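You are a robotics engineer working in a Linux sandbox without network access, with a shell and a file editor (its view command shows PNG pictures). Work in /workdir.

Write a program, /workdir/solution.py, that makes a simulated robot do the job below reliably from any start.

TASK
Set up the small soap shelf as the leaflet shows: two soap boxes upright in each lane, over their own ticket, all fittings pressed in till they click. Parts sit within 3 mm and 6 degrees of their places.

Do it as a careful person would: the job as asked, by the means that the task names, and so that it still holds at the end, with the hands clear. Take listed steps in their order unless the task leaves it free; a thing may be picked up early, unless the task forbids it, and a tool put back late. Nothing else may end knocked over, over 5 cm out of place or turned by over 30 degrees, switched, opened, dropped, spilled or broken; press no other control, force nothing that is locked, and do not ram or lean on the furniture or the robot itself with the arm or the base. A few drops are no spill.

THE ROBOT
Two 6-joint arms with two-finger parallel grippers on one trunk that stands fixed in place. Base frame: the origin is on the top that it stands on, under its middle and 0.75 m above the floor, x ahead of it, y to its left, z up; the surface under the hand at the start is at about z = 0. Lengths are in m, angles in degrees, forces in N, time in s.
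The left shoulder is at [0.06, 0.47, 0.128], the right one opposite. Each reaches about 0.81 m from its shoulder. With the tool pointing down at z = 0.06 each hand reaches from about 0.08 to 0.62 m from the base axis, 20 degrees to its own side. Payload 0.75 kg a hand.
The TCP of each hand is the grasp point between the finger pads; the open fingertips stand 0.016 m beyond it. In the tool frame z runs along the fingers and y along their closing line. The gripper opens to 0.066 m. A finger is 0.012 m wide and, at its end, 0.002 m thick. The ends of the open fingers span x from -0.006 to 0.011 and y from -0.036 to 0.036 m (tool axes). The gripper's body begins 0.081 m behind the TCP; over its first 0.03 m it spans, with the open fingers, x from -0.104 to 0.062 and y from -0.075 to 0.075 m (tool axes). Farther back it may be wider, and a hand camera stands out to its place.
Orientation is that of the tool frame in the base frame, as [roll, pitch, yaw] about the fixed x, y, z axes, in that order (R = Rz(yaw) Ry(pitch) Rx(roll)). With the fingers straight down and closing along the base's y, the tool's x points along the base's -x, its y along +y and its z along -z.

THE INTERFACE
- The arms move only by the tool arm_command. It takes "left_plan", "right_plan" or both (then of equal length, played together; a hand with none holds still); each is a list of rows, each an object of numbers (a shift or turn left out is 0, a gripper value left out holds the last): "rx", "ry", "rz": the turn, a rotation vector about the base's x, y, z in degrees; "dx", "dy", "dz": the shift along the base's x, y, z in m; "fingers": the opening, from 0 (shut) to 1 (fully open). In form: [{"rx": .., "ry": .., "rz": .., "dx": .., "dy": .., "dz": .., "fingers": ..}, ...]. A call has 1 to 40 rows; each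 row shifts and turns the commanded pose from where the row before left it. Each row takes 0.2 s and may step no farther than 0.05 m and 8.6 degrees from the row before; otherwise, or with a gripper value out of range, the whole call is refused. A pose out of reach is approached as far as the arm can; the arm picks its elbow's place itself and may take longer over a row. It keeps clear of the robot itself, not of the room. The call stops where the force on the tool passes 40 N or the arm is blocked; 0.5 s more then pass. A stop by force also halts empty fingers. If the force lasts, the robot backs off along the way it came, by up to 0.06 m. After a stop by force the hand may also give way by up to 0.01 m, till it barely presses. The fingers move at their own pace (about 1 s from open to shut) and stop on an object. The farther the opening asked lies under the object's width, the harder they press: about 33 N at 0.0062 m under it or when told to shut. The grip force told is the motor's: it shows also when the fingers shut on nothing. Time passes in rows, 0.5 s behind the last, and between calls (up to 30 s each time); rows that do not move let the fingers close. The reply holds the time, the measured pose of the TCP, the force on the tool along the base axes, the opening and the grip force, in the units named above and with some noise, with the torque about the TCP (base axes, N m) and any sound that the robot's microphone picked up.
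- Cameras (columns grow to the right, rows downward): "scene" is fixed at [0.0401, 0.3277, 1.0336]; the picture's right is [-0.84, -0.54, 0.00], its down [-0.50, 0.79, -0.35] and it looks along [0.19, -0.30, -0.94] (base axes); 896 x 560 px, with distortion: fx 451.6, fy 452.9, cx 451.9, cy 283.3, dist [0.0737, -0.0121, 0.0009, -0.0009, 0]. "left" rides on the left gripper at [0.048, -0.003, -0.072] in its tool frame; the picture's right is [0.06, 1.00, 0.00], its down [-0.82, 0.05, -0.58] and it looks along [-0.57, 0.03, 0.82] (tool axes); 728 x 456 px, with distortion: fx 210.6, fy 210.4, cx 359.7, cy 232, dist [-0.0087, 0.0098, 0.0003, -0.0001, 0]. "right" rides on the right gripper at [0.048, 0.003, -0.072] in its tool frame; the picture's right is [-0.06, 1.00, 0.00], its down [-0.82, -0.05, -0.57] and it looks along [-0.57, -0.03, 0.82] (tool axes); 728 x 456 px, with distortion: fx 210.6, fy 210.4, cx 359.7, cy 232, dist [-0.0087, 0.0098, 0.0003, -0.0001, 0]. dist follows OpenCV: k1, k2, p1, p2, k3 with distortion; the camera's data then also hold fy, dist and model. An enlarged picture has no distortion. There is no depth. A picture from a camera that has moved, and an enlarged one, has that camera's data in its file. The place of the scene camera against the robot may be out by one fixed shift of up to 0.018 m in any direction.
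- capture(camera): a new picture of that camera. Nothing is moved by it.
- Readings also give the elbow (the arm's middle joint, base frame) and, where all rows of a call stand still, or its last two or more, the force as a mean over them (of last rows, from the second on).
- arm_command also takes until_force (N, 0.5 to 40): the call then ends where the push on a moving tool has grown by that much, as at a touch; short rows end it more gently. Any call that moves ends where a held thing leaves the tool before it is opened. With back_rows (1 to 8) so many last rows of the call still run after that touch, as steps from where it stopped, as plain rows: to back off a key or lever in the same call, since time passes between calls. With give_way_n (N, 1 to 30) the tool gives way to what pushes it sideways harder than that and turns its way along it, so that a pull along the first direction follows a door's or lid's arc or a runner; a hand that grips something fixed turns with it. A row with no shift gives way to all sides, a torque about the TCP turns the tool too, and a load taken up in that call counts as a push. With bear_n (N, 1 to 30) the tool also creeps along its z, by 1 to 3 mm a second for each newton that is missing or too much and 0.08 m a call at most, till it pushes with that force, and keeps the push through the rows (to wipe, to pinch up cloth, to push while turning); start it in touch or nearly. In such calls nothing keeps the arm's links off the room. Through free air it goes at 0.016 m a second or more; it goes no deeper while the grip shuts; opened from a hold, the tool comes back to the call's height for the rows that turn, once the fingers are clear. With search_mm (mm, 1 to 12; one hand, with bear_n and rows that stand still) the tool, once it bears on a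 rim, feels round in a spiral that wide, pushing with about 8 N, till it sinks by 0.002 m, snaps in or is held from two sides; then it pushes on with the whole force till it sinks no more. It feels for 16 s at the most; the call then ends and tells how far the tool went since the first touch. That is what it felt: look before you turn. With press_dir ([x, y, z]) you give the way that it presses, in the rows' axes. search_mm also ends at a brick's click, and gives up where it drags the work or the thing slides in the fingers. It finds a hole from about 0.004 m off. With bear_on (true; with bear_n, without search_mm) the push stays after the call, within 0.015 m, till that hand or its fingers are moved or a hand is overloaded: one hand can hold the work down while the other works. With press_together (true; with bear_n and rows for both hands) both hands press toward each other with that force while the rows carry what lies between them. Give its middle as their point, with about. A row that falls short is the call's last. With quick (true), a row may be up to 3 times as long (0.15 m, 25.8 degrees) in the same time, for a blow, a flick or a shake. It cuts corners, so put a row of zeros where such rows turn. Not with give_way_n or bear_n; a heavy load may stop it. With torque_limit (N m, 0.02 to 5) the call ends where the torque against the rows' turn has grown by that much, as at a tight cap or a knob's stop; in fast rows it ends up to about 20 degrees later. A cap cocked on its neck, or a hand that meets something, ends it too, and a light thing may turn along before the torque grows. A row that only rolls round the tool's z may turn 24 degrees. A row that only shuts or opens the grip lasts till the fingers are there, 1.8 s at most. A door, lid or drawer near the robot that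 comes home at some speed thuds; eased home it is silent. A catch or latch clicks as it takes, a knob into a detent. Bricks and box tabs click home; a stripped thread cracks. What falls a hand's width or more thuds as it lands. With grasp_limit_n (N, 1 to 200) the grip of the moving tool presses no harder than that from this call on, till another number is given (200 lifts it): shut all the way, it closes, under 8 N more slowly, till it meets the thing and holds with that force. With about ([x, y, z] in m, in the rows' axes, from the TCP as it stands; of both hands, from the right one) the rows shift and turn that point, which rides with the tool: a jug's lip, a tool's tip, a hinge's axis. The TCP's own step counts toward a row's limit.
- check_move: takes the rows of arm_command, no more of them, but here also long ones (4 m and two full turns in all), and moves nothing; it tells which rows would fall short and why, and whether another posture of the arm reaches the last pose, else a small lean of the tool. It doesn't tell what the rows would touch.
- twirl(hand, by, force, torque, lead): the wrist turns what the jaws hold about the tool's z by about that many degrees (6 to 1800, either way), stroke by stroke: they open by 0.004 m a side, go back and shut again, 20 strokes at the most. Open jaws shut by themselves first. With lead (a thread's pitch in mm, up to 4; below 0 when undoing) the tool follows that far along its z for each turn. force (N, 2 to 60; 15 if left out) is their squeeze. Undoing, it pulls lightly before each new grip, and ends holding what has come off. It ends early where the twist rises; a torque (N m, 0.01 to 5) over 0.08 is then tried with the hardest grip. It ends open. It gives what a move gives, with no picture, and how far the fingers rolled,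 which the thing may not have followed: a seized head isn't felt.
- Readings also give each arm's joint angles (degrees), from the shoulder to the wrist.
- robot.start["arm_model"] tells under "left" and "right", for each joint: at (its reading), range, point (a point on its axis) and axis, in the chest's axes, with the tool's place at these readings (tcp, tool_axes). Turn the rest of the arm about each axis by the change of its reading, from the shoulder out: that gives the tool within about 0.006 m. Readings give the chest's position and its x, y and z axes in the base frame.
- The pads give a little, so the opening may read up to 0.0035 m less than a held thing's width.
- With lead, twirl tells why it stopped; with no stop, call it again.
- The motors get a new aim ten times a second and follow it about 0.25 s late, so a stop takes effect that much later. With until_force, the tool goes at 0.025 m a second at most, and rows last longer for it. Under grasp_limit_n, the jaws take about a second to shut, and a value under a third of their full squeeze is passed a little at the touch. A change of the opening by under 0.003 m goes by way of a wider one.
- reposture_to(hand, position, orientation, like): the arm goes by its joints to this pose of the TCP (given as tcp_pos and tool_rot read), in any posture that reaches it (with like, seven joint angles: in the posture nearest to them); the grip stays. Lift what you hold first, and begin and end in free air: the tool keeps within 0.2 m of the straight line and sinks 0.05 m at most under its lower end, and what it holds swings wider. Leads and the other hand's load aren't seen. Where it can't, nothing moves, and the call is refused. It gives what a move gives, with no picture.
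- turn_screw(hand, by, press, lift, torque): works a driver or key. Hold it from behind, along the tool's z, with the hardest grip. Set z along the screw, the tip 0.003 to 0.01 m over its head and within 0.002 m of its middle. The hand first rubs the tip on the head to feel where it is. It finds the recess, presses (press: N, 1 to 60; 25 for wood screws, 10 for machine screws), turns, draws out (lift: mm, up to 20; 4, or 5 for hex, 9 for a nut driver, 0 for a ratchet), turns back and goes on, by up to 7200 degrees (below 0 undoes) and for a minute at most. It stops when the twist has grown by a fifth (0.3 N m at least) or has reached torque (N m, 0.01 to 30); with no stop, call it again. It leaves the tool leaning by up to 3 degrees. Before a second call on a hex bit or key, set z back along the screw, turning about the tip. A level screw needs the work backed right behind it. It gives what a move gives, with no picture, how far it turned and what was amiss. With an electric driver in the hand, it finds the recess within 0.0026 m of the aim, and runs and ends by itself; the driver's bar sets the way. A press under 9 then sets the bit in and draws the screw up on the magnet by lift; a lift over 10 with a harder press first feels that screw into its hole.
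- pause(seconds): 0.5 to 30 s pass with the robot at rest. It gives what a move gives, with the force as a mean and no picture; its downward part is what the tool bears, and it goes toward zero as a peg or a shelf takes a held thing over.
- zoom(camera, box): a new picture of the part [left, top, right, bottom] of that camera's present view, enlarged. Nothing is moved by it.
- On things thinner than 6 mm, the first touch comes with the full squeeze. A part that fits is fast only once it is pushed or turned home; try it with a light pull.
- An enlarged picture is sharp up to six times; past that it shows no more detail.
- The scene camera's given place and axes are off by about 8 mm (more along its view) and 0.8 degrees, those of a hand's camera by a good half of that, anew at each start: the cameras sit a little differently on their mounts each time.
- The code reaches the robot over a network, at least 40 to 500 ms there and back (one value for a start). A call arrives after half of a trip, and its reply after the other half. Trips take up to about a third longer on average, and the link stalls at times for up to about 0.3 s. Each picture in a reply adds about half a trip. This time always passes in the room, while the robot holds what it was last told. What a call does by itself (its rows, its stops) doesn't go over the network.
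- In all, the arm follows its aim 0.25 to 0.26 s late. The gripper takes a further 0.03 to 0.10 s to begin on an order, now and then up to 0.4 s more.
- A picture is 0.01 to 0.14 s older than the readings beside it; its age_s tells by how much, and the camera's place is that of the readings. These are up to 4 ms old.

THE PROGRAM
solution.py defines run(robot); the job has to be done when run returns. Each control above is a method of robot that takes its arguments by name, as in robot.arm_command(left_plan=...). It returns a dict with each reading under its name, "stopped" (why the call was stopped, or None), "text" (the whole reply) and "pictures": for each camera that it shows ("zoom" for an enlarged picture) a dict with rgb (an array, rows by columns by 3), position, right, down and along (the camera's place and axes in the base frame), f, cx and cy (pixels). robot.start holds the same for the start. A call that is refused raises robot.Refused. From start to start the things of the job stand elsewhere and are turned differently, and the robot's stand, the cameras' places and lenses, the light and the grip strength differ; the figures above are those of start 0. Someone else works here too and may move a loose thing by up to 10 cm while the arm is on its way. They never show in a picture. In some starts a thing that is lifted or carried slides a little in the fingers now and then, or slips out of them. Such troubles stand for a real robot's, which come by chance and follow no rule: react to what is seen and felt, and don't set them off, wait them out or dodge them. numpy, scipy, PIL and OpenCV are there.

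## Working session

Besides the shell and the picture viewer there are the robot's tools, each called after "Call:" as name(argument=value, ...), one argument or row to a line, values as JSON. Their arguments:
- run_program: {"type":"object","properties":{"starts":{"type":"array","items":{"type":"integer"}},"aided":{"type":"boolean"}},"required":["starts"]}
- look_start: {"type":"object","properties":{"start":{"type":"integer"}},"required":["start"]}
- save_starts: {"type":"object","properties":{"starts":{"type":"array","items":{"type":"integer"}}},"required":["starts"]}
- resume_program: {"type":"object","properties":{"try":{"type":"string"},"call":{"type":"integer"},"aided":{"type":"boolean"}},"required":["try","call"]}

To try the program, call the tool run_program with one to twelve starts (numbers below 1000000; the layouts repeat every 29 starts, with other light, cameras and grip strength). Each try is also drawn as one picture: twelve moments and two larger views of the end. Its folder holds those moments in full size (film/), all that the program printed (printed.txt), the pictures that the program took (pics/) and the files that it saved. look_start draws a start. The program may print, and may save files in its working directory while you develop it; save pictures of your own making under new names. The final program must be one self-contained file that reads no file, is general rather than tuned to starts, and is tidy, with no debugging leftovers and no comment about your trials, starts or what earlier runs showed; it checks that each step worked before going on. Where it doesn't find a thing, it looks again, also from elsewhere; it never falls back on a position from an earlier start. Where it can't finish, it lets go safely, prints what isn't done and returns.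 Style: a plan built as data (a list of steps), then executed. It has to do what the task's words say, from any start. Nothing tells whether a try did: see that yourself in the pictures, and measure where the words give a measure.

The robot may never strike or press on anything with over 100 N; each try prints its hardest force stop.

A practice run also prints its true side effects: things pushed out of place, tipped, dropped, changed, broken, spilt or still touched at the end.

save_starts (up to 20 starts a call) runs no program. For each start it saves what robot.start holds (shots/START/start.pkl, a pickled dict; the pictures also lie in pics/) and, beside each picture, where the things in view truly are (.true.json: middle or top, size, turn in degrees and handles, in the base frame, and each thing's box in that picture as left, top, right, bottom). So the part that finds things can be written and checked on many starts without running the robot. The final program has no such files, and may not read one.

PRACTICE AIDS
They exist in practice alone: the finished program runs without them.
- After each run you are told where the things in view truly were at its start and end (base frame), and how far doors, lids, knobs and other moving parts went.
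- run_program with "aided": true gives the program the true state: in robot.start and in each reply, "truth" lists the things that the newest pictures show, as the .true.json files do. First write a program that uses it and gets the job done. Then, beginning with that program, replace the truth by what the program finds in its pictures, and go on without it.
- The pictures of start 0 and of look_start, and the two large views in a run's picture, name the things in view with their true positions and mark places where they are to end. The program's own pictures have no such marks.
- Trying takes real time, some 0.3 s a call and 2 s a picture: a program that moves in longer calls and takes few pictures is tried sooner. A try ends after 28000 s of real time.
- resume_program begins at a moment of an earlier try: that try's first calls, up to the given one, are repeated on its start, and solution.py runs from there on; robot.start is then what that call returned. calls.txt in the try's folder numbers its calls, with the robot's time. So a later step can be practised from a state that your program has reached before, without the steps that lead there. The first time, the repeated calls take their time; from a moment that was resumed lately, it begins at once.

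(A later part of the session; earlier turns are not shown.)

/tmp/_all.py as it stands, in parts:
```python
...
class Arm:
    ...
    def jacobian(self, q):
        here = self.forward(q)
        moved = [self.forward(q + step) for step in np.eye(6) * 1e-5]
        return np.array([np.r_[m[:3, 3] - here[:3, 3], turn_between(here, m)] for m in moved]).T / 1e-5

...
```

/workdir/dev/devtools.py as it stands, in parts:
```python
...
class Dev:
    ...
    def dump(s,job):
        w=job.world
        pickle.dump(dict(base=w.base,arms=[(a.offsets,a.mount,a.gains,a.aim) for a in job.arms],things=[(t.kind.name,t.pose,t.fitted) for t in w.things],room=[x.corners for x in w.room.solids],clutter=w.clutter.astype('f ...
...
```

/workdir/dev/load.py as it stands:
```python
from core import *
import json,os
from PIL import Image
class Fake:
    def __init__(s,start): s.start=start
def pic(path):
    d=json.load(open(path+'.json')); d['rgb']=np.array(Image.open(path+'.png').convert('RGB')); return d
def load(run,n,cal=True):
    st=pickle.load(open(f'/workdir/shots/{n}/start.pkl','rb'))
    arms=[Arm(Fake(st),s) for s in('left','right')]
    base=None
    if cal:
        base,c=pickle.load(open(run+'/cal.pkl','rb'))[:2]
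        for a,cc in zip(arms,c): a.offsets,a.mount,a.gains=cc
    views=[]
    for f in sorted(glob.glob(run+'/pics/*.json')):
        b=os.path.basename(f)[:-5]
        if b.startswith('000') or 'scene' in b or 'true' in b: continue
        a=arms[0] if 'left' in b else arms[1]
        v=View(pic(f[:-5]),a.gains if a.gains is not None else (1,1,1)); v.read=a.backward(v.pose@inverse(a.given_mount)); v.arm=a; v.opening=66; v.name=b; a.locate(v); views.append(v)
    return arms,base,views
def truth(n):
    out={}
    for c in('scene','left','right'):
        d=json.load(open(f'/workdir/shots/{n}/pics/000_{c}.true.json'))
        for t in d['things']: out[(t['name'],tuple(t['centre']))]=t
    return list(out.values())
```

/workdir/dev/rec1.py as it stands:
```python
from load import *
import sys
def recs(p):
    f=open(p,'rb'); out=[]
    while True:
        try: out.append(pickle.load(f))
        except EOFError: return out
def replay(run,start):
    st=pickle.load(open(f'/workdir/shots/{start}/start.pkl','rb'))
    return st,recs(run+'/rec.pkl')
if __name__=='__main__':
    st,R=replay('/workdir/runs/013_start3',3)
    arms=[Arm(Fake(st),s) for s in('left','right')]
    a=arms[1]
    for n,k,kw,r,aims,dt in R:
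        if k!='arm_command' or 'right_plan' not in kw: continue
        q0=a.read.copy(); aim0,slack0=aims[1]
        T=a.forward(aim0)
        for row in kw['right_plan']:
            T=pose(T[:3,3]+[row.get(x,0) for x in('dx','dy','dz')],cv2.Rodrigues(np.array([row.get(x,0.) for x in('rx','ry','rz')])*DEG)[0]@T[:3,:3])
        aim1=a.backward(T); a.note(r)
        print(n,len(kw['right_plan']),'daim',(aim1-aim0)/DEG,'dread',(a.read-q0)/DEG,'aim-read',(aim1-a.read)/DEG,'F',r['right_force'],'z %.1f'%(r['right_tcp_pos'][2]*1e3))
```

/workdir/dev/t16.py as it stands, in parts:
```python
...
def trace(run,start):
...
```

```bash
cd /workdir; cd dev; python3 fin.py ../runs/018_*; cd ..; grep -h "inspect" runs/018_*/log.txt | awk '{print $NF}' | sort -n | head -12 | tr '\n' ' '; echo; grep -h " check" runs/018_*/log.txt | awk '{print $2}' | sort -n | tr '\n' ' '; echo; grep -B16 -A8 "TROUBLE.*slid" runs/018_start3/log.txt | cut -c1-150 | grep -v "^    at"; echo ======; grep -B14 -A3 "TROUBLE.*popped" runs/018_start[56]/log.txt | cut -d/ -f3- | cut -c8-150
```

```text
s/018_start3 boxes [0.0 -0.0 0.1]0 [-1.0 -0.0 0.1]0 [0.0 -0.0 0.1]0 [0.0 0.5 0.1]0 [0.0 -0.5 0.1]0 [1.0 -0.5 0.1]0 | odd [] unseen [6, 14, 18]
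s/018_start5 boxes [0.0 2.0 0.1]0 [0.0 1.0 0.1]0 [1.0 -0.0 0.1]0 [1.0 0.5 0.1]0 [2.0 -0.5 0.1]0 [2.0 0.5 0.1]0 | odd [] unseen [5, 15, 18]
s/018_start6 boxes [0.0 1.0 0.1]0 [1.0 1.0 0.1]0 [-1.0 1.0 0.1]0 [-1.0 0.5 0.1]1 [0.0 0.5 0.1]0 [1.0 0.5 0.1]0 | odd [] unseen [6, 13, 17, 18]
s/018_start7 boxes [-1.2 1.8 0.1]-1 [-0.8 1.0 0.1]0 [-1.6 -1.7 0.1]0 [-0.8 2.5 0.1]0 [-1.6 -0.3 0.1]0 [-2.5 -3.0 0.1]0 | odd [] unseen [6, 14, 17, 18]
0.49 0.58 0.66 0.69 0.71 0.72 0.73 0.75 0.76 0.78 0.8 0.81 
0.66 0.70 0.71 0.72 0.73 0.74 0.76 0.77 0.78 0.80 0.81 0.82 0.82 0.83 0.85 0.85 0.85 0.85 0.86 0.86 0.86 0.86 0.87 0.88 
  held 1.00 52 [0.1 0.1 0.1 0.1 -0.1 -0.1] open 52.8 | far
  base 0.91 175 [0.8 -0.5 0.2 -0.1 -0.1 -0.3]
    >> call 489 arm_command  : snap
#23 call 492 t=930 the orange ticket at 84, -64.7 mm on the base left final from [516.2 274.0 15.5] tips (0, 1, 12) slant 5/5
  seen 0.93 142 [0.1 -0.0 -0.6 -0.0 0.1 -1.6] | far
  gripped 52.8 of 54 F 27.4
  held 0.60 60 [0.7 -4.5 -11.6 -4.0 -0.6 0.3] open 52.8 | far
  TROUBLE at call 502: the orange ticket has slid in the fingers; open 52.8 tips [314.8 -32.3 76.4]
  held 0.85 81 [-0.3 3.4 9.6 -0.5 0.3 -0.8] open 52.8 | far
  TROUBLE at call 505: the orange ticket has slid in the fingers; open 52.8 tips [317.3 -31.5 89.1]
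  held 0.68 62 [-0.4 -0.5 -0.1 -1.2 0.4 0.3] open 52.8 | far
  base 0.96 75 [0.6 -0.5 -0.0 -0.1 -0.2 -0.2]
======
-  base 0.83 71 [-0.6 -0.5 -0.4 -0.1 0.0 0.2]
-    at [-1.6 1.9 2.7] [0.5 0.3 -0.0] F [8.4 -7.1 -1.6] 
-    at [-0.1 -1.3 -0.8] [-0.1 -0.3 0.2] F [-0.3 -0.2 1.7] 
-    at [-0.4 -1.0 -0.3] [-0.2 -0.1 0.1] F [6.3 -6.8 -2.2] 
-    at [0.4 -0.1 -2.2] [-0.4 -0.3 -0.4] F [-9.0 7.6 0.1] 
-    at [0.9 -0.8 0.5] [-0.1 0.0 0.2] F [-9.0 7.1 -0.5] 
-    at [-0.3 1.0 2.9] [0.3 0.4 0.2] F [-6.9 6.0 2.2] 
-    at [0.8 -0.0 1.9] [0.3 0.5 -0.2] F [-6.8 6.1 4.8] 
-    at [1.6 -1.2 -0.4] [0.1 0.3 -0.2] F [-0.4 1.8 -0.6] 
-    at [2.0 -1.2 -1.4] [0.0 0.3 -0.3] F [-7.1 7.4 4.1] 
-    >> call 481 arm_command  : snap
-    at [1.6 -1.0 -2.6] [0.1 0.4 -0.4] F [-11.5 11.9 8.1] 
-    at [1.3 -0.7 -3.2] [0.2 0.5 -0.4] F [-8.8 9.4 9.9] 
-    >> call 484 arm_command  : pop
:  TROUBLE at call 484: the back stop has popped out again; open 13.9 tips [426.6 -33.4 90.9]
-  world: wanting [] []
-#20 call 494 t=853 the back stop at 84, 44.4 mm on the base right final from [420.1 -33.8 42.0] tips (0, 6, 29) slant 5/5
-  seen 0.76 68 [0.6 1.2 -0.0 0.5 0.4 0.5] | far

-  held 0.91 53 [0.1 0.6 0.3 0.7 -0.2 -0.2] open 2.8 | true-mine [0.5 1.8 2.2] yaw 0.1 tilt 8 vs 8.5
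-  base 0.67 89 [-0.5 2.6 -0.1 0.5 0.1 0.1]
-    at [1.1 1.0 3.2] [0.1 -0.1 -0.0] F [-10.0 -7.9 -1.7] 
-    at [-0.2 1.3 1.4] [-0.1 -0.0 -0.0] F [1.4 0.5 0.6] 
-    at [-0.4 -0.3 -1.8] [-0.3 0.3 -0.1] F [10.3 9.0 0.3] 
-    at [-0.6 0.3 4.8] [0.0 -0.1 0.1] F [9.0 7.6 3.1] 
-    at [-0.5 -0.3 4.8] [0.5 -0.2 0.1] F [0.3 -0.1 0.9] 
-    at [-0.7 -3.8 3.0] [-0.3 -0.2 0.1] F [-4.4 -2.5 -1.4] 
-    at [-0.9 -3.0 2.0] [-0.3 -0.2 0.2] F [-1.3 1.1 1.8] 
-    at [-1.1 -3.0 -0.4] [-0.5 -0.1 0.3] F [-4.2 -1.8 0.9] 
-    >> call 472 arm_command  : snap
-    at [-0.6 -2.9 -2.2] [-0.6 -0.2 0.4] F [-3.8 0.3 4.8] 
-    at [-0.4 -3.1 -2.2] [-0.6 -0.2 0.4] F [8.4 6.7 12.8] 
-    >> call 475 arm_command  : pop
:  TROUBLE at call 475: the back stop has popped out again; open 13.8 tips [454.5 48.0 95.7]
-  world: wanting [] []
-#21 call 485 t=1011 the back stop at 0, 44.4 mm on the base left final from [448.2 46.7 42.0] tips (0, 6, 29) slant 5/5
-  seen 0.97 86 [-0.9 -0.3 -0.0 -0.2 0.0 -0.2] | true-mine [0.9 0.8 0.0] yaw 0.2 tilt 0 vs 0.2

-    >> call 493 arm_command  : pop
-  held 0.98 119 [-0.2 0.3 -1.7 0.2 -0.2 -0.4] open 2.8 | true-mine [0.5 0.6 1.6] yaw -0.3 tilt 9 vs 8.4
-  base 0.73 60 [-0.8 0.1 -0.2 -0.0 0.2 0.0]
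-    at [0.3 0.8 3.9] [0.3 -0.2 -0.2] F [-10.3 -6.8 -2.2] 
-    at [-0.2 -0.2 -0.5] [-0.0 -0.0 -0.2] F [-0.4 -0.2 1.2] 
-    at [-0.9 -0.2 -0.9] [-0.3 0.3 0.3] F [9.9 8.1 0.6] 
-    at [0.3 0.2 4.0] [0.3 -0.4 -0.1] F [9.0 5.7 2.6] 
-    at [0.1 -0.9 2.8] [0.1 -0.4 -0.1] F [6.5 7.0 2.0] 
-    at [-0.4 -0.9 2.7] [-0.1 -0.4 0.1] F [-2.6 0.0 -2.5] 
-    at [-1.0 -1.0 0.5] [-0.2 -0.3 0.1] F [-1.9 2.7 0.0] 
-    >> call 503 arm_command  : snap
-    at [-0.8 -0.6 -0.8] [-0.3 -0.4 0.2] F [-3.0 0.8 1.6] 
-    at [-0.6 -0.4 -1.2] [-0.3 -0.5 0.2] F [-1.8 0.2 1.1] 
-    >> call 506 arm_command  : pop
:  TROUBLE at call 506: the back stop has popped out again; open 13.8 tips [453.6 48.0 88.1]
-  world: wanting [] []
-#22 call 516 t=1075 the back stop at 0, 44.4 mm on the base left final from [448.2 46.7 42.0] tips (0, 6, 29) slant 5/5
-  seen 0.97 75 [-0.7 -0.4 -0.1 -0.3 0.1 0.3] | true-mine [0.6 0.9 0.1] yaw -0.3 tilt 0 vs 0.3
```

```bash
cd /workdir/dev; cat > t21.py <<'E'
from t16 import *
import os
D={r:trace(r,int(r.split('start')[1])) for r in sorted(glob.glob('/workdir/runs/01[78]_start*'))}; pickle.dump(D,open('/tmp/tr.pkl','wb'))
E
for s in 3 5 6 7; do ls ../shots/$s/start.pkl; done; python3 t21.py; cat > t22.py <<'E'
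from rec1 import *
D=pickle.load(open('/tmp/tr.pkl','rb'))
for r,lo,hi in(('/workdir/runs/018_start6',463,476),('/workdir/runs/018_start6',494,507),('/workdir/runs/018_start5',471,485)):
    for d in D[r]:
        if lo<=d['n']<=hi: 
            j=[0,1,2,4]; print(d['n'],len(d['path'])-1,'q',d['q1'][1:3]/DEG,'daim',(d['path'][-1]-d['path'][0])[j]/DEG,'dq',(d['q1']-d['q0'])[j]/DEG,'aim-q',(d['path'][-1]-d['q1'])[j]/DEG,'F',d['F'])
    print()
E
python3 t22.py
```

```text
../shots/3/start.pkl
../shots/5/start.pkl
../shots/6/start.pkl
../shots/7/start.pkl
464 6 q [53.05 31.65] daim [ -0.41  15.76 -18.37  12.75] dq [ -0.08  14.16 -19.75  13.72] aim-q [-0.17 -1.38  0.24  0.39] F [-8.   9.9 -1.7]
465 2 q [52.94 32.2 ] daim [ 0.   -0.01  0.75 -0.09] dq [-0.15 -0.11  0.55 -0.25] aim-q [-0.02 -1.28  0.45  0.55] F [ 0.5 -1.4  0.6]
466 2 q [50.63 39.43] daim [ 0.91 -5.    7.63 -4.96] dq [ 0.63 -2.32  7.24 -4.49] aim-q [ 0.25 -3.97  0.84  0.08] F [  9.1 -10.2   0.3]
467 3 q [49.79 41.77] daim [ 0.09 -0.43  2.63 -2.43] dq [ 0.02 -0.83  2.33 -1.97] aim-q [ 0.32 -3.57  1.14 -0.38] F [ 7.7 -8.9  3.1]
468 3 q [49.07 43.18] daim [-0.    0.55  0.38  0.06] dq [ 0.17 -0.72  1.41 -1.14] aim-q [ 0.15 -2.29  0.11  0.81] F [-0.1 -0.3  0.9]
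469 3 q [48.96 43.67] daim [-0.    0.55  0.38  0.07] dq [ 0.03 -0.12  0.49  0.19] aim-q [ 0.13 -1.63 -0.01  0.69] F [-2.5  4.4 -1.4]
470 3 q [49.14 43.52] daim [-0.    0.55  0.38  0.06] dq [-0.07  0.18 -0.15 -0.02] aim-q [ 0.2  -1.26  0.52  0.77] F [1.1 1.3 1.8]
471 3 q [49.39 43.49] daim [-0.    0.55  0.38  0.06] dq [-0.04  0.24 -0.02 -0.01] aim-q [ 0.24 -0.96  0.92  0.84] F [-1.8  4.2  0.9]
472 3 q [49.57 43.5 ] daim [-0.    0.55  0.37  0.05] dq [-0.02  0.18  0.01 -0.2 ] aim-q [ 0.26 -0.59  1.29  1.09] F [0.3 3.8 4.8]
473 1 q [49.58 43.48] daim [-0.02 -0.46 -0.33 -0.49] dq [ 0.03  0.01 -0.02  0.01] aim-q [ 0.21 -1.05  0.98  0.59] F [ 6.8 -8.3 12.8]
474 1 q [49.61 44.12] daim [0. 0. 0. 0.] dq [ 0.12  0.03  0.64 -0.05] aim-q [ 0.09 -1.08  0.34  0.63] F [-1.5  3.3  1.5]
475 10 q [43.57 45.83] daim [ 0.01 -8.5   1.71 -0.55] dq [ 0.15 -6.04  1.71 -0.27] aim-q [-0.05 -3.54  0.34  0.35] F [ 6.9 -9.8  0.6]
476 1 q [43.52 45.87] daim [-0.  0.  0.  0.] dq [ 0.   -0.05  0.05  0.  ] aim-q [-0.05 -3.49  0.3   0.35] F [ 6.4 -8.3  0.8]

494 9 q [40.33 49.91] daim [-0.91 -3.25  2.76 -3.67] dq [-0.81 -3.77  3.79 -4.45] aim-q [-0.1  -4.14  1.24 -0.6 ] F [ 7.6 -9.1  0.7]
496 6 q [52.85 33.23] daim [  0.4   14.2  -15.43  11.53] dq [  0.2   12.51 -16.68  12.34] aim-q [ 0.11 -2.45  2.49 -1.41] F [-6.9 10.2 -2.2]
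497 2 q [52.8  34.14] daim [ 0.    0.1   1.09 -0.51] dq [-0.   -0.05  0.92 -0.54] aim-q [ 0.11 -2.3   2.65 -1.38] F [-0.2  0.4  1.2]
498 3 q [51.   39.83] daim [ 0.55 -4.34  5.64 -3.75] dq [ 0.49 -1.8   5.69 -3.47] aim-q [ 0.18 -4.84  2.6  -1.66] F [ 8.2 -9.8  0.6]
499 3 q [49.96 42.9 ] daim [ 0.1  -0.23  2.36 -2.34] dq [ 0.11 -1.04  3.06 -2.92] aim-q [ 0.17 -4.03  1.89 -1.08] F [ 5.8 -8.9  2.6]
500 3 q [49.83 43.38] daim [0.   0.56 0.36 0.08] dq [ 0.   -0.14  0.48 -0.22] aim-q [ 0.17 -3.34  1.77 -0.78] F [ 7.1 -6.4  2. ]
501 3 q [49.9  43.27] daim [0.   0.56 0.36 0.08] dq [-0.09  0.07 -0.12  0.18] aim-q [ 0.25 -2.85  2.24 -0.88] F [ 0.   2.6 -2.5]
502 3 q [49.93 43.62] daim [0.   0.56 0.36 0.07] dq [-0.04  0.03  0.35 -0.25] aim-q [ 0.29 -2.32  2.25 -0.57] F [2.7 1.9 0. ]
503 3 q [50.09 43.55] daim [0.   0.56 0.36 0.07] dq [-0.06  0.16 -0.07 -0.11] aim-q [ 0.36 -1.92  2.67 -0.39] F [0.8 3.  1.6]
504 1 q [50.2  43.42] daim [-0.2   0.04 -0.09 -0.65] dq [-0.    0.11 -0.13  0.02] aim-q [ 0.16 -1.99  2.71 -1.06] F [0.2 1.8 1.1]
505 1 q [50.78 43.23] daim [0. 0. 0. 0.] dq [ 0.02  0.58 -0.19  0.49] aim-q [ 0.14 -2.57  2.9  -1.55] F [-4.9  6.7 -0.6]
506 9 q [44.91 44.65] daim [ 0.23 -8.31  1.61 -0.6 ] dq [ 0.11 -5.87  1.42 -0.2 ] aim-q [ 0.27 -5.01  3.1  -1.96] F [  8.4 -10.1   1. ]
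507 1 q [44.55 45.25] daim [-0.04  0.21 -0.39  0.26] dq [ 0.01 -0.37  0.6  -0.38] aim-q [ 0.22 -4.44  2.1  -1.31] F [ 2.9 -2.5 -0.7]

472 6 q [48.19 41.29] daim [ 0.38  7.21 -1.78 -0.26] dq [ 0.2   5.02 -1.92 -0.03] aim-q [ 0.17 -1.85  1.18 -0.92] F [-7.1 -8.4 -1.6]
473 2 q [48.17 41.96] daim [-0.    0.01  0.99  0.57] dq [ 0.1  -0.02  0.68  0.18] aim-q [ 0.07 -1.82  1.49 -0.53] F [-0.2  0.3  1.7]
474 2 q [48.18 41.85] daim [-0.36 -0.01 -0.9  -0.01] dq [-0.08  0.01 -0.11  0.01] aim-q [-0.21 -1.83  0.71 -0.54] F [-6.8 -6.3 -2.2]
475 2 q [47.21 46.22] daim [ 0.83 -3.77  5.56 -3.84] dq [ 0.44 -0.97  4.37 -3.07] aim-q [ 0.19 -4.63  1.9  -1.31] F [7.6 9.  0.1]
476 2 q [46.37 47.3 ] daim [-0.03 -0.29  0.31 -0.31] dq [ 0.02 -0.84  1.08 -0.68] aim-q [ 0.13 -4.08  1.14 -0.94] F [ 7.1  9.  -0.5]
477 3 q [46.39 48.82] daim [ 0.14  0.01  2.34 -2.59] dq [ 0.05  0.02  1.52 -2.1 ] aim-q [ 0.22 -4.09  1.95 -1.44] F [6.  6.9 2.2]
478 3 q [45.91 49.91] daim [0.   0.54 0.37 0.09] dq [-0.   -0.48  1.1  -0.67] aim-q [ 0.22 -3.07  1.23 -0.67] F [6.1 6.8 4.8]
479 2 q [45.88 50.41] daim [0.   0.54 0.37 0.09] dq [ 0.02 -0.03  0.5  -0.19] aim-q [ 0.2  -2.49  1.1  -0.39] F [ 1.8  0.4 -0.6]
480 2 q [45.88 50.59] daim [0.   0.54 0.37 0.09] dq [-0.05  0.01  0.18 -0.12] aim-q [ 0.25 -1.96  1.29 -0.18] F [7.4 7.1 4.1]
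481 2 q [45.92 50.77] daim [0.   0.54 0.37 0.09] dq [ 0.02  0.03  0.18 -0.35] aim-q [ 0.23 -1.45  1.48  0.25] F [11.9 11.4  8.1]
482 1 q [45.92 50.87] daim [-0.08 -0.04  0.13 -0.87] dq [ 0.    0.    0.1  -0.24] aim-q [ 0.14 -1.48  1.51 -0.37] F [9.4 8.8 9.9]
483 1 q [45.9 51.5] daim [0. 0. 0. 0.] dq [ 0.04 -0.02  0.63 -0.02] aim-q [ 0.1  -1.46  0.88 -0.35] F [2.4 1.8 3.4]
484 8 q [45.85 41.16] daim [ -0.    -0.04 -10.74   9.7 ] dq [  0.03  -0.04 -10.34   9.79] aim-q [ 0.07 -1.46  0.48 -0.43] F [-5.9 -8.6 -2.6]
485 1 q [45.83 40.99] daim [ 0.   -0.14  0.06 -0.11] dq [ 0.02 -0.03 -0.16  0.19] aim-q [ 0.05 -1.57  0.7  -0.73] F [-6.4 -8.5 -1.8]
```

```bash
cd /workdir/dev; which gcc cc g++ clang; python3 -c "import numba" 2>&1; cat > t23.py <<'E'
from rec1 import *
D=pickle.load(open('/tmp/tr.pkl','rb'))
st=pickle.load(open('/workdir/shots/0/start.pkl','rb')); arms={s:Arm(Fake(st),s) for s in('left','right')}
S=[]
for r in('/workdir/runs/018_start6','/workdir/runs/018_start5','/workdir/runs/017_start4','/workdir/runs/018_start3'):
  for side in arms:
    a=arms[side]; L=[d for d in D[r] if d['side']==side]
    for d in L: d['Js']=np.array([a.jacobian(q) for q in d['path'][1:]])
    S.append(L)
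pickle.dump(S,open('/tmp/S.pkl','wb'))
E
python3 t23.py; cat > t24.py <<'E'
import pickle,numpy as np,itertools,sys
np.set_printoptions(precision=2,suppress=True,linewidth=200)
DEG=np.pi/180; S=pickle.load(open('/tmp/S.pkl','rb'))
def lags(L,P,sub,iters):
    "P rows: lambda, w, tol pos, tol rot"
    e=np.zeros((len(P),6)); out=[]; W=np.ones((len(P),6)); W[:,3:]=P[:,1:2]
    for d in L:
        for dq,J in zip(np.diff(d['path'],axis=0),d['Js']):
            Jw=W[:,:,None]*J; G=np.linalg.solve(Jw.transpose(0,2,1)@Jw+P[:,0,None,None]**2*np.eye(6),Jw.transpose(0,2,1)@Jw)
            for k in range(sub):
                e+=dq/sub
                for it in range(iters):
                    x=e@J.T; go=(np.linalg.norm(x[:,:3],axis=1)>P[:,2])|(np.linalg.norm(x[:,3:],axis=1)>P[:,3])
                    if not go.any(): break
                    e-=(G@e[:,:,None])[:,:,0]*go[:,None]
        out.append(e.copy())
    return np.array(out)
def score(P,sub,iters):
    res=[]; 
    for L in S:
        E=lags(L,P,sub,iters); X=[];Y=[]
        for i,d in enumerate(L):
            if i==0 or d['F'][2]>4 or L[i-1]['F'][2]>4 or np.abs(d['q1']-d['q0']).max()>25*DEG: continue
            p=L[i-1]
            for j in(2,4):
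                m=[x['q1'][j]-x['q0'][j] for x in(d,p)]; l=[np.diff(x['path'][:,j]) for x in(d,p)]; l=[y[np.abs(y)>1e-5][-1:] for y in l]
                if min(map(abs,m))<.35*DEG or any(len(y)==0 or y[0]*mm<0 for y,mm in zip(l,m)): continue
                y=(d['path'][-1,j]-d['q1'][j])-(p['path'][-1,j]-p['q1'][j])-(np.sign(m[0])-np.sign(m[1]))*{2:.35,4:.15}[j]*DEG
                res.append(np.r_[j,d['q1'][2]/DEG,(y-(E[i,:,j]-E[i-1,:,j]))/DEG])
    return np.array(res)
if __name__=='__main__':
    P=np.array([(1e-4,1,1e-6,1e-6)]+list(itertools.product((.02,.035,.05,.08,.12),(.15,.3,1),(1e-4,3e-4,1e-3,2e-3),(.003,.01,.02))))
    for sub,iters in((1,30),(2,30),(2,1),(2,3)):
        R=score(P,sub,iters); far=R[:,1]<60; c=np.sqrt(np.mean(np.minimum(R[far,2:]**2,2),0)); n=np.sqrt(np.mean(np.minimum(R[~far,2:]**2,2),0))
        print(sub,iters,far.sum(),'none',c[0].round(3),n[0].round(3)); 
        for k in np.argsort(c+n)[:4]: print('   ',P[k]*[1,1,1e3,1e3],c[k].round(3),n[k].round(3),flush=True)
E
timeout 570 python3 t24.py
```

```text
Traceback (most recent call last):
  File "<string>", line 1, in <module>
    import numba
ModuleNotFoundError: No module named 'numba'
1 30 429 none 0.523 0.283
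    [0. 1. 0. 0.] 0.523 0.283
    [0.02 1.   0.1  3.  ] 0.53 0.284
    [ 0.02  1.    0.1  20.  ] 0.53 0.284
    [ 0.02  1.    0.1  10.  ] 0.53 0.284
2 30 429 none 0.523 0.283
    [0. 1. 0. 0.] 0.523 0.283
    [0.02 1.   0.1  3.  ] 0.527 0.283
    [ 0.02  1.    0.1  20.  ] 0.527 0.283
    [ 0.02  1.    0.1  10.  ] 0.527 0.283
2 1 429 none 0.523 0.283
    [0. 1. 0. 0.] 0.523 0.283
    [0.02 1.   0.1  3.  ] 0.527 0.283
    [ 0.02  1.    0.1  20.  ] 0.527 0.283
    [ 0.02  1.    0.1  10.  ] 0.527 0.283
2 3 429 none 0.523 0.283
    [0. 1. 0. 0.] 0.523 0.283
    [0.02 1.   0.1  3.  ] 0.527 0.283
    [ 0.02  1.    0.1  20.  ] 0.527 0.283
    [ 0.02  1.    0.1  10.  ] 0.527 0.283which: no gcc in (/usr/local/sbin:/usr/local/bin:/usr/sbin:/usr/bin:/sbin:/bin)
which: no cc in (/usr/local/sbin:/usr/local/bin:/usr/sbin:/usr/bin:/sbin:/bin)
which: no g++ in (/usr/local/sbin:/usr/local/bin:/usr/sbin:/usr/bin:/sbin:/bin)
which: no clang in (/usr/local/sbin:/usr/local/bin:/usr/sbin:/usr/bin:/sbin:/bin)
```

```bash
cd /workdir/dev; cat > t25.py <<'E'
from rec1 import *
D=pickle.load(open('/tmp/tr.pkl','rb'))
def edge(d,j):
    m=d['q1'][j]-d['q0'][j]; l=np.diff(d['path'][:,j]); l=l[np.abs(l)>1e-5][-1:]
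    return np.sign(m) if abs(m)>.3*DEG and len(l) and l[0]*m>0 and d['F'][2]<4 else 0
for lo,hi in((26,50),(50,70),(70,170)):
  for j in(2,4):
    X=[];Y=[];Z=[]
    for r,LL in D.items():
      for side in('left','right'):
        L=[d for d in LL if d['side']==side]
        for p,d in zip(L,L[1:]):
            if not(lo<d['q1'][2]/DEG<hi) or np.abs(d['q1']-d['q0']).max()>12*DEG or not edge(d,j) or not edge(p,j) or p['stopped']: continue
            da=(d['path'][-1]-d['path'][0])/DEG; pa=np.clip((p['path'][-1]-p['path'][0])/DEG,-5,5)
            last=lambda x:(lambda s:s[np.abs(s).max(1)>1e-5][-1])(np.diff(x['path'],axis=0))/DEG
            dsh=((d['path'][-1,1]-d['q1'][1])-(p['path'][-1,1]-p['q1'][1]))/DEG
            X.append([edge(d,j)-edge(p,j),da[1],da[2],da[4],dsh,np.clip(last(d)[2],-3,3)-np.clip(last(p)[2],-3,3),np.clip(last(d)[1],-3,3)-np.clip(last(p)[1],-3,3),np.clip(last(d)[4],-3,3)-np.clip(last(p)[4],-3,3)])
            y=((d['path'][-1]-d['q1'])-(p['path'][-1]-p['q1']))/DEG; Y.append(y[j]); Z.append(y if edge(d,6-j) and edge(p,6-j) else y*np.nan)
    X=np.array(X);Y=np.array(Y); c=np.linalg.lstsq(X,Y,rcond=None)[0]; c0=np.linalg.lstsq(X[:,:1],Y,rcond=None)[0]
    Z=np.array(Z); k=~np.isnan(Z[:,0])
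    print(lo,hi,'joint',j,len(Y),'band only',c0,(Y-X[:,:1]@c0).std().round(2),'full',c,(Y-X@c).std().round(2),'corr el/wr',np.corrcoef(Z[k,2],Z[k,4])[0,1].round(2))
E
python3 t25.py
```

```text
26 50 joint 2 281 band only [0.22] 0.58 full [ 0.07  0.24  0.11  0.04 -0.37 -0.1   0.01 -0.18] 0.49 corr el/wr -0.87
26 50 joint 4 260 band only [0.04] 0.42 full [-0.06 -0.12 -0.03  0.03  0.22  0.11  0.03  0.14] 0.35 corr el/wr -0.87
50 70 joint 2 191 band only [0.26] 0.4 full [ 0.21  0.36  0.22  0.2  -0.52 -0.06  0.08 -0.11] 0.34 corr el/wr -0.84
50 70 joint 4 190 band only [0.08] 0.35 full [ 0.05 -0.35 -0.33 -0.3   0.51  0.23 -0.06  0.26] 0.3 corr el/wr -0.84
70 170 joint 2 634 band only [0.38] 0.23 full [ 0.2   0.17  0.16  0.14 -0.29 -0.01  0.02 -0.08] 0.2 corr el/wr -0.76
70 170 joint 4 645 band only [0.13] 0.25 full [ 0.01 -0.12 -0.1  -0.09  0.19  0.05  0.    0.12] 0.23 corr el/wr -0.76
```

```bash
cd /workdir; ls; wc -l src/*; ls runs | tail -20; cat src/0_head.txt; cat src/a_geometry.py; cat src/b_parts.py
```

```text
dev
final.py
pics
runs
shots
solution.py
src
start0
    7 src/0_head.txt
  224 src/a_geometry.py
  175 src/b_parts.py
  267 src/c_vision.py
  217 src/d_arm.py
   72 src/e_base.py
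  124 src/f_find.py
  123 src/g_world.py
  334 src/h_plan.py
  391 src/i_job.py
 1934 total
010_start0
010_start15
010_start16
010_start17
010_start2
010_start9
011_start0
012_start3
013_start3
014_start3
015_start3
016_start3
017_start0
017_start1
017_start2
017_start4
018_start3
018_start5
018_start6
018_start7
"""Sets up the small soap shelf as the leaflet shows.

PLAN lists the steps. The hand cameras find the base, which also calibrates the arms, and then the
parts. Each part is taken by whichever hand suits it, by way of a stop on the table where need be,
and is measured again in the fingers above its place. A fitting counts once it has clicked, a box
once it is seen to stand in its lane. After any trouble the hand gets clear, looks and tries again.
"""
import copy
import functools
import itertools
import math
import re
from dataclasses import dataclass

import cv2
import numpy as np
from scipy.optimize import least_squares
from scipy.spatial import ConvexHull, cKDTree
from scipy.spatial.transform import Rotation

MM = 1e-3
DEG = np.pi / 180


# ---------------------------------------------------------------- poses (4 x 4 matrices)

def pose(position=(0, 0, 0), rotation=None):
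    out = np.eye(4)
    out[:3, 3] = position
    if rotation is not None:
        out[:3, :3] = rotation
    return out


def rot_x(a):
    return np.array([[1, 0, 0], [0, np.cos(a), -np.sin(a)], [0, np.sin(a), np.cos(a)]])


def rot_y(a):
    return np.array([[np.cos(a), 0, np.sin(a)], [0, 1, 0], [-np.sin(a), 0, np.cos(a)]])


def rot_z(a):
    return np.array([[np.cos(a), -np.sin(a), 0], [np.sin(a), np.cos(a), 0], [0, 0, 1]])


def flat(x, y, yaw=0.0, z=0.0):
    return pose((x, y, z), rot_z(yaw))


def inverse(p):
    return pose(-p[:3, :3].T @ p[:3, 3], p[:3, :3].T)


def apply(p, points):
    return np.asarray(points) @ p[:3, :3].T + p[:3, 3]


def from_twist(t):
    """The pose that shifts by t[:3] and turns by the rotation vector t[3:]."""
    return pose(t[:3], cv2.Rodrigues(np.array(t[3:], float))[0])


def to_twist(p):
    return np.concatenate([p[:3, 3], rotation_vector(p[:3, :3])])


def rotation_vector(r):
    axis = np.array([r[2, 1] - r[1, 2], r[0, 2] - r[2, 0], r[1, 0] - r[0, 1]]) / 2
    sine, cosine = math.sqrt(axis @ axis), (r[0, 0] + r[1, 1] + r[2, 2] - 1) / 2
    if cosine < -0.9:
        return Rotation.from_matrix(r).as_rotvec()
    return axis * math.atan2(sine, cosine) / max(sine, 1e-15)


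def turn_between(a, b):
    """The rotation vector, in the common frame, that turns pose a into pose b."""
    return rotation_vector(b[:3, :3] @ a[:3, :3].T)


def between(a, b, share):
    return a @ from_twist(to_twist(inverse(a) @ b) * share)


def yaw_of(p):
    return np.arctan2(p[1, 0], p[0, 0])


def wrap(a):
    return (a + np.pi) % (2 * np.pi) - np.pi


def unit(v):
    return v / np.maximum(np.linalg.norm(v, axis=-1, keepdims=True), 1e-12)


def shifted(p, shift):
    return pose(p[:3, 3] + shift, p[:3, :3])


def raised(p, height):
    return shifted(p, (0, 0, height))


def apart(a, b):
    """Distance and angle between two poses."""
    t = to_twist(inverse(a) @ b)
    return np.linalg.norm(t[:3]), np.linalg.norm(t[3:])


# ---------------------------------------------------------------- solids

class Solid:
    """The convex hull of some corners (mm), with edges rounded by a radius (mm)."""

    def __init__(self, corners, rounding=0.0):
        self.corners = np.array(corners, float) * MM
        self.rounding = rounding * MM
        hull = ConvexHull(self.corners)
        _, first, face = np.unique(np.round(hull.equations * [1, 1, 1, 100], 4) + 0.0, axis=0,
                                   return_index=True, return_inverse=True)
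        face = face.ravel()
        self.normals, self.offsets = hull.equations[first, :3], hull.equations[first, 3]
        self.edges = []
        for i, others in enumerate(hull.neighbors):
            for k, j in enumerate(others):
                if j > i and face[i] != face[j]:
                    a, b = self.corners[np.delete(hull.simplices[i], k)]
                    self.edges.append((a, b, self.normals[face[i]], self.normals[face[j]]))

    def distance(self, points):
        """A lower bound of each point's distance from the solid; negative inside."""
        return (points @ self.normals.T + self.offsets).max(-1)

    def entry(self, origin, rays, grow=0.0):
        """How far along each ray (in lengths of it) the solid begins; inf for a miss."""
        rate = rays @ self.normals.T
        rate = np.where(np.abs(rate) < 1e-12, 1e-12, rate)
        at = -(self.normals @ origin + self.offsets - grow) / rate
        enter = np.where(rate < 0, at, -np.inf).max(1)
        leave = np.where(rate > 0, at, np.inf).min(1)
        return np.where((enter < leave) & (leave > 0), enter, np.inf)


def block(xs, ys, zs, rounding=0.0):
    return Solid(list(itertools.product(xs, ys, zs)), rounding)


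def prism(profile, span, axis, rounding=0.0):
    """A profile in the two other axes, drawn along one axis."""
    return Solid([np.insert(np.array(p, float), axis, s) for p in profile for s in span], rounding)


def arc(centre, radius, begin, end, count):
    a = np.linspace(begin, end, count) * DEG
    return [tuple(p) for p in np.c_[np.cos(a), np.sin(a)] * radius + centre]


def both(half):
    return -half, half


class Shape:
    """A rigid thing made of solids."""

    def __init__(self, solids, spacing=1.5 * MM):
        self.solids = solids
        self.corners = np.vstack([s.corners for s in solids])
        self.middle = (self.corners.min(0) + self.corners.max(0)) / 2
        self.half = self.corners.max(0) - self.middle
        self.radius = np.linalg.norm(self.corners - self.middle, axis=1).max()
        samples = []
        for solid in solids:
            for a, b, na, nb in solid.edges:
                count = int(np.linalg.norm(b - a) / spacing + 0.5)
                for k in range(count):
                    samples.append(np.r_[a + (b - a) * (k + 0.5) / count, unit(b - a), na, nb,
                                         solid.rounding])
        self.samples = np.array(samples)
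        self.points = np.vstack([self.corners, self.samples[:, :3]])

    def distance(self, points):
        return np.min([s.distance(points) for s in self.solids], axis=0)

    def nearest(self, points, far):
        """The distance of the nearest of some points, up to far."""
        near = points[(np.abs(points - self.middle) < self.half + far).all(1)]
        return min(self.distance(near).min(), far) if len(near) else far

    def entry(self, origin, rays, grow=0.0):
        return np.min([s.entry(origin, rays, grow) for s in self.solids], axis=0)

    def rests(self):
        """The poses in which it can lie on the table, the upright one first."""
        low, high = self.corners.min(0), self.corners.max(0)
        cells = np.stack(np.meshgrid(*(np.arange(a + MM / 2, b, MM) for a, b in zip(low, high))), -1)
        cells = cells.reshape(-1, 3)
        centre = cells[self.distance(cells) < 0].mean(0)
        hull, found = Solid(self.corners / MM), []
        for down, offset in sorted(zip(hull.normals, hull.offsets), key=lambda face: face[0][2]):
            height = -offset - down @ centre
            across = unit(np.cross(down, np.eye(3)[np.abs(down).argmin()]))
            axes = np.array([across, np.cross(across, down), -down])
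            foot = centre + down * height + np.array(arc((0, 0), 0.2 * height, 0, 315, 8)) @ axes[:2]
            if hull.distance(foot).max() < 0.05 * MM:
                found.append(pose(-axes @ (centre + down * height), axes) if found else np.eye(4))
        return found

    def outline(self, eye):
        """Points on the silhouette seen from eye, and the outward direction at each."""
        sight = eye - self.samples[:, :3]
        rim = (self.samples[:, 6:9] * sight).sum(1) * (self.samples[:, 9:12] * sight).sum(1) < 0
        point, along, na, nb, rounding = np.split(self.samples[rim], (3, 6, 9, 12), axis=1)
        out = unit(np.cross(along, sight[rim]))
        out *= np.sign((out * (na + nb)).sum(1))[:, None]
        point = point + rounding * (out - (na + nb) / (1 + (na * nb).sum(1))[:, None])
        shown = self.entry(eye, point - eye) > 1 - 2.5 * MM / np.linalg.norm(point - eye, axis=1)
        keep = shown & np.isinf(self.entry(eye, point + out * 0.9 * MM - eye))
        return point[keep], out[keep]


def gap(first, second, far=0.03):
    """About how far apart two placed shapes are, up to far; negative where they overlap."""
    least = far
    for (shape, placed), (other, where) in ((first, second), (second, first)):
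        relative = inverse(where) @ placed
        if np.linalg.norm(apply(relative, shape.middle) - other.middle) > shape.radius + other.radius + far:
            break
        least = min(least, other.nearest(apply(relative, shape.points), far))
    return least
# ---------------------------------------------------------------- the kit (mm)
# Each part has its origin under its middle and its front toward -y; so has the base.

@dataclass(frozen=True)
class Grip:
    axis: int               # of the part, along which the fingers close
    tips: tuple             # where the middle between the fingertips goes
    width: float            # of the part there
    opening: float          # of the fingers on the way in
    cost: float = 0.0

    def fits(self, opening):
        """Whether shut fingers that read this opening hold the part."""
        return self.width - min(4, 0.8 * self.width) < opening < self.width + 1.5


@dataclass(frozen=True, eq=False)
class Kind:
    name: str
    colour: str
    count: int
    shape: Shape
    grips: list
    two_faced: bool         # whether it is the same after half a turn

    def traces(self, eye):
        return [(*self.shape.outline(eye), self.colour)]

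    @property
    def height(self):
        return self.shape.corners[:, 2].max() / MM

    def rests(self):
        """The ways in which it can lie that look different."""
        found = []
        for rest in self.shape.rests:
            up = rest[2, :3]
            twins = [up * (-1, -1, 1)] * self.two_faced + [-up] * (len(self.shape.corners) == 8)
            if not any(np.allclose(twin, other[2, :3], atol=0.01) for twin in twins for other in found):
                found.append(rest)
        return found


@dataclass(eq=False)
class Thing:
    kind: Kind
    pose: np.ndarray
    fitted: bool = False    # whether it is in its place on the shelf

    @property
    def body(self):
        return self.kind.shape, self.pose

    @property
    def middle(self):
        return apply(self.pose, self.kind.shape.middle)

    @property
    def upright(self):
        return self.pose[2, 2] > 0.99


ROUND = 0.6
LANES = {"lavender": -84, "olive": 0, "orange": 84}
DIVIDER = Kind(
    "divider", "white", 4,
    Shape([block(both(7), both(58), (0, 7), ROUND),
           prism([(-58, 6), (58, 6)] + arc((48, 36), 10, 0, 90, 4) + arc((-48, 36), 10, 90, 180, 4),
                 both(1.5), 0, ROUND)]),
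    [Grip(0, (0, y, 18), 3, 22, abs(y) / 30) for y in (0, -15, 15, -30, 30)], True)
FENCE = Kind(
    "front fence", "blue", 3,
    Shape([block(both(26), both(7), (0, 7), ROUND), block(both(34), both(1.5), (7, 27), ROUND)]),
    [Grip(1, (x, 0, 11), 3, 22, abs(x) / 15) for x in (0, -12, 12)], True)
STOP = Kind(
    "back stop", "red", 3,
    Shape([block(both(22), both(14), (0, 7), ROUND), block(both(22), (-14, -11), (6, 56), ROUND),
           prism([(-12, 6), (14, 6), (14, 40), (-12, 53)], both(2), 0, ROUND)]),
    [Grip(0, (0, 6, 29), 4, 20), Grip(0, (0, 9, 37), 4, 20, 0.5), Grip(1, (0, 0, 26), 28, 46, 1.5),
     Grip(1, (-14, -12.5, 40), 3, 22, 1.5), Grip(1, (14, -12.5, 40), 3, 22, 1.5)], False)
FLAG = Kind(
    "flag", "yellow", 1,
    Shape([block(both(10), both(10), (0, 18), ROUND), block(both(3.9), both(3), (17, 64), ROUND),
           prism(arc((0, 83), 22, 0, 340, 18), both(1.5), 1)]),
    [Grip(1, (0, 0, 36), 6, 24)], True)
BOXES = {colour: Kind(
    colour + " box", colour, 2, Shape([block(both(37.8), both(14.8), (0, 51.9), ROUND)]),
    [Grip(1, (x, 0, 38), 30, 46, abs(x) / 12) for x in (0, -12, 12)], True) for colour in LANES}
TICKETS = {colour: Kind(
    colour + " ticket", colour, 1,
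    Shape([prism([(-8, 0), (8, 0), (8, 31), (3, 31), (-8, 9)], both(27), 0, ROUND)]),
    [Grip(0, (0, 1, 12), 54, 66), *(Grip(1, (x, 0, 5), 16, 32, 2) for x in (0, -15, 15))], False) for colour in LANES}
KINDS = [*BOXES.values(), DIVIDER, FLAG, STOP, FENCE, *TICKETS.values()]

FLOOR, SEAT, DECK, CHAMFER = 13, 14, 21, 2.5
PLATE = Shape([block(both(152), both(82), (FLOOR, DECK))], spacing=4 * MM)
BASE = Shape([block(both(156), both(86), (0, FLOOR)), *PLATE.solids], spacing=4 * MM)


# ---------------------------------------------------------------- the plan, as the leaflet shows it

@dataclass(frozen=True, eq=False)
class Step:
    kind: Kind
    place: tuple            # of the part in the base's frame
    slot: tuple             # width and length of the slot that it clicks into, if any
    way: list               # poses that lead it there, in the frame of that place
    release: float = None   # how wide the fingers open, if not as wide as they came

    @property
    def seat(self):
        return pose(np.array(self.place) * MM)

    def __str__(self):
        return f"the {self.kind.name} at {self.place[0]}, {self.place[1]} mm on the base"


def way(*stops):
    return [pose(np.array((0, back, up)) * MM) for back, up in stops]


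# There is no room for a finger between two boxes: the rear one goes in leaning back on its heel.
ON_HEEL = pose((0, 15 * MM, 0), rot_x(-12 * DEG)) @ pose((0, -15 * MM, 0))
FROM_ABOVE = way((0, 52), (0, 20), (0, 11), (0, 0))
FROM_BEHIND = way((9, 66), (8, 22), (1, 10.5), (0, 0))
INTO_LANE = way((3, 60), (2, 44), (1.5, 28), (0.5, 10), (0, 0))
LEANING = [ON_HEEL @ stop for stop in way((0, 62), (0, 46), (0, 28), (0, 10), (0, 0))]

PLAN = [
    *(Step(DIVIDER, (u, 14, SEAT), (15, 117), FROM_ABOVE) for u in (-126, -42, 42, 126)),
    *(Step(FENCE, (u, -36, SEAT), (53, 15), FROM_ABOVE) for u in LANES.values()),
    *(Step(BOXES[colour], (u, -18, DECK), None, INTO_LANE, 38) for colour, u in LANES.items()),
    *(Step(BOXES[colour], (u, 13.5, DECK), None, LEANING, 34) for colour, u in LANES.items()),
    *(Step(STOP, (u, 44.4, SEAT), (45, 29), FROM_BEHIND, 14) for u in LANES.values()),
    *(Step(TICKETS[colour], (u, -64.7, SEAT), (55, 16.2), FROM_ABOVE) for colour, u in LANES.items()),
    Step(FLAG, (134, -65, SEAT), (21, 21), FROM_ABOVE, 16),
]
SLOTS = [step.place[:2] + step.slot for step in PLAN if step.slot]


# ---------------------------------------------------------------- how the base looks

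def slot_outline(slot, eye):
    """The border of what an eye sees of a slot's light floor."""
    middle, half, eye = np.array(slot[:2]), np.array(slot[2:]) / 2, eye / MM
    sides = {}
    for axis, sign in itertools.product((0, 1), (-1, 1)):
        edges = [(middle[axis] + sign * (half[axis] + more), z)
                 for more, z in ((0, FLOOR), (0, DECK - CHAMFER), (CHAMFER, DECK))]
        shade = [eye[axis] + (at - eye[axis]) * (eye[2] - FLOOR) / (eye[2] - z) for at, z in edges]
        inner = int(np.argmin(np.array(shade) * sign))
        sides[axis, sign] = (*edges[inner], shade[inner])
    spans = [(sides[axis, -1][2], sides[axis, 1][2]) for axis in (0, 1)]
    if min(high - low for low, high in spans) < 4:
        return np.zeros((0, 3)), np.zeros((0, 3))
    points, outs = [], []
    for (axis, sign), (at, z, _) in sides.items():
        low, high = spans[1 - axis]
        run = np.linspace(low + 2, high - 2, int((high - low) / 3.5) + 1)
        point = np.full((len(run), 3), float(z))
        point[:, axis] = at
        point[:, 1 - axis] = eye[1 - axis] + (run - eye[1 - axis]) * (eye[2] - z) / (eye[2] - FLOOR)
        out = unit(np.cross(np.eye(3)[1 - axis], eye - point))
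        points.append(point * MM)
        outs.append(out * np.sign(out[:, axis:axis + 1] * sign))
    return np.vstack(points), np.vstack(outs)


def base_traces(slots):
    """The outlines of the base's dark plate and of these empty slots."""
    def traces(eye):
        point, out = PLATE.outline(eye)
        return [(point, -out, "bright")] + [(*slot_outline(slot, eye), "bright") for slot in slots]
    return traces
```

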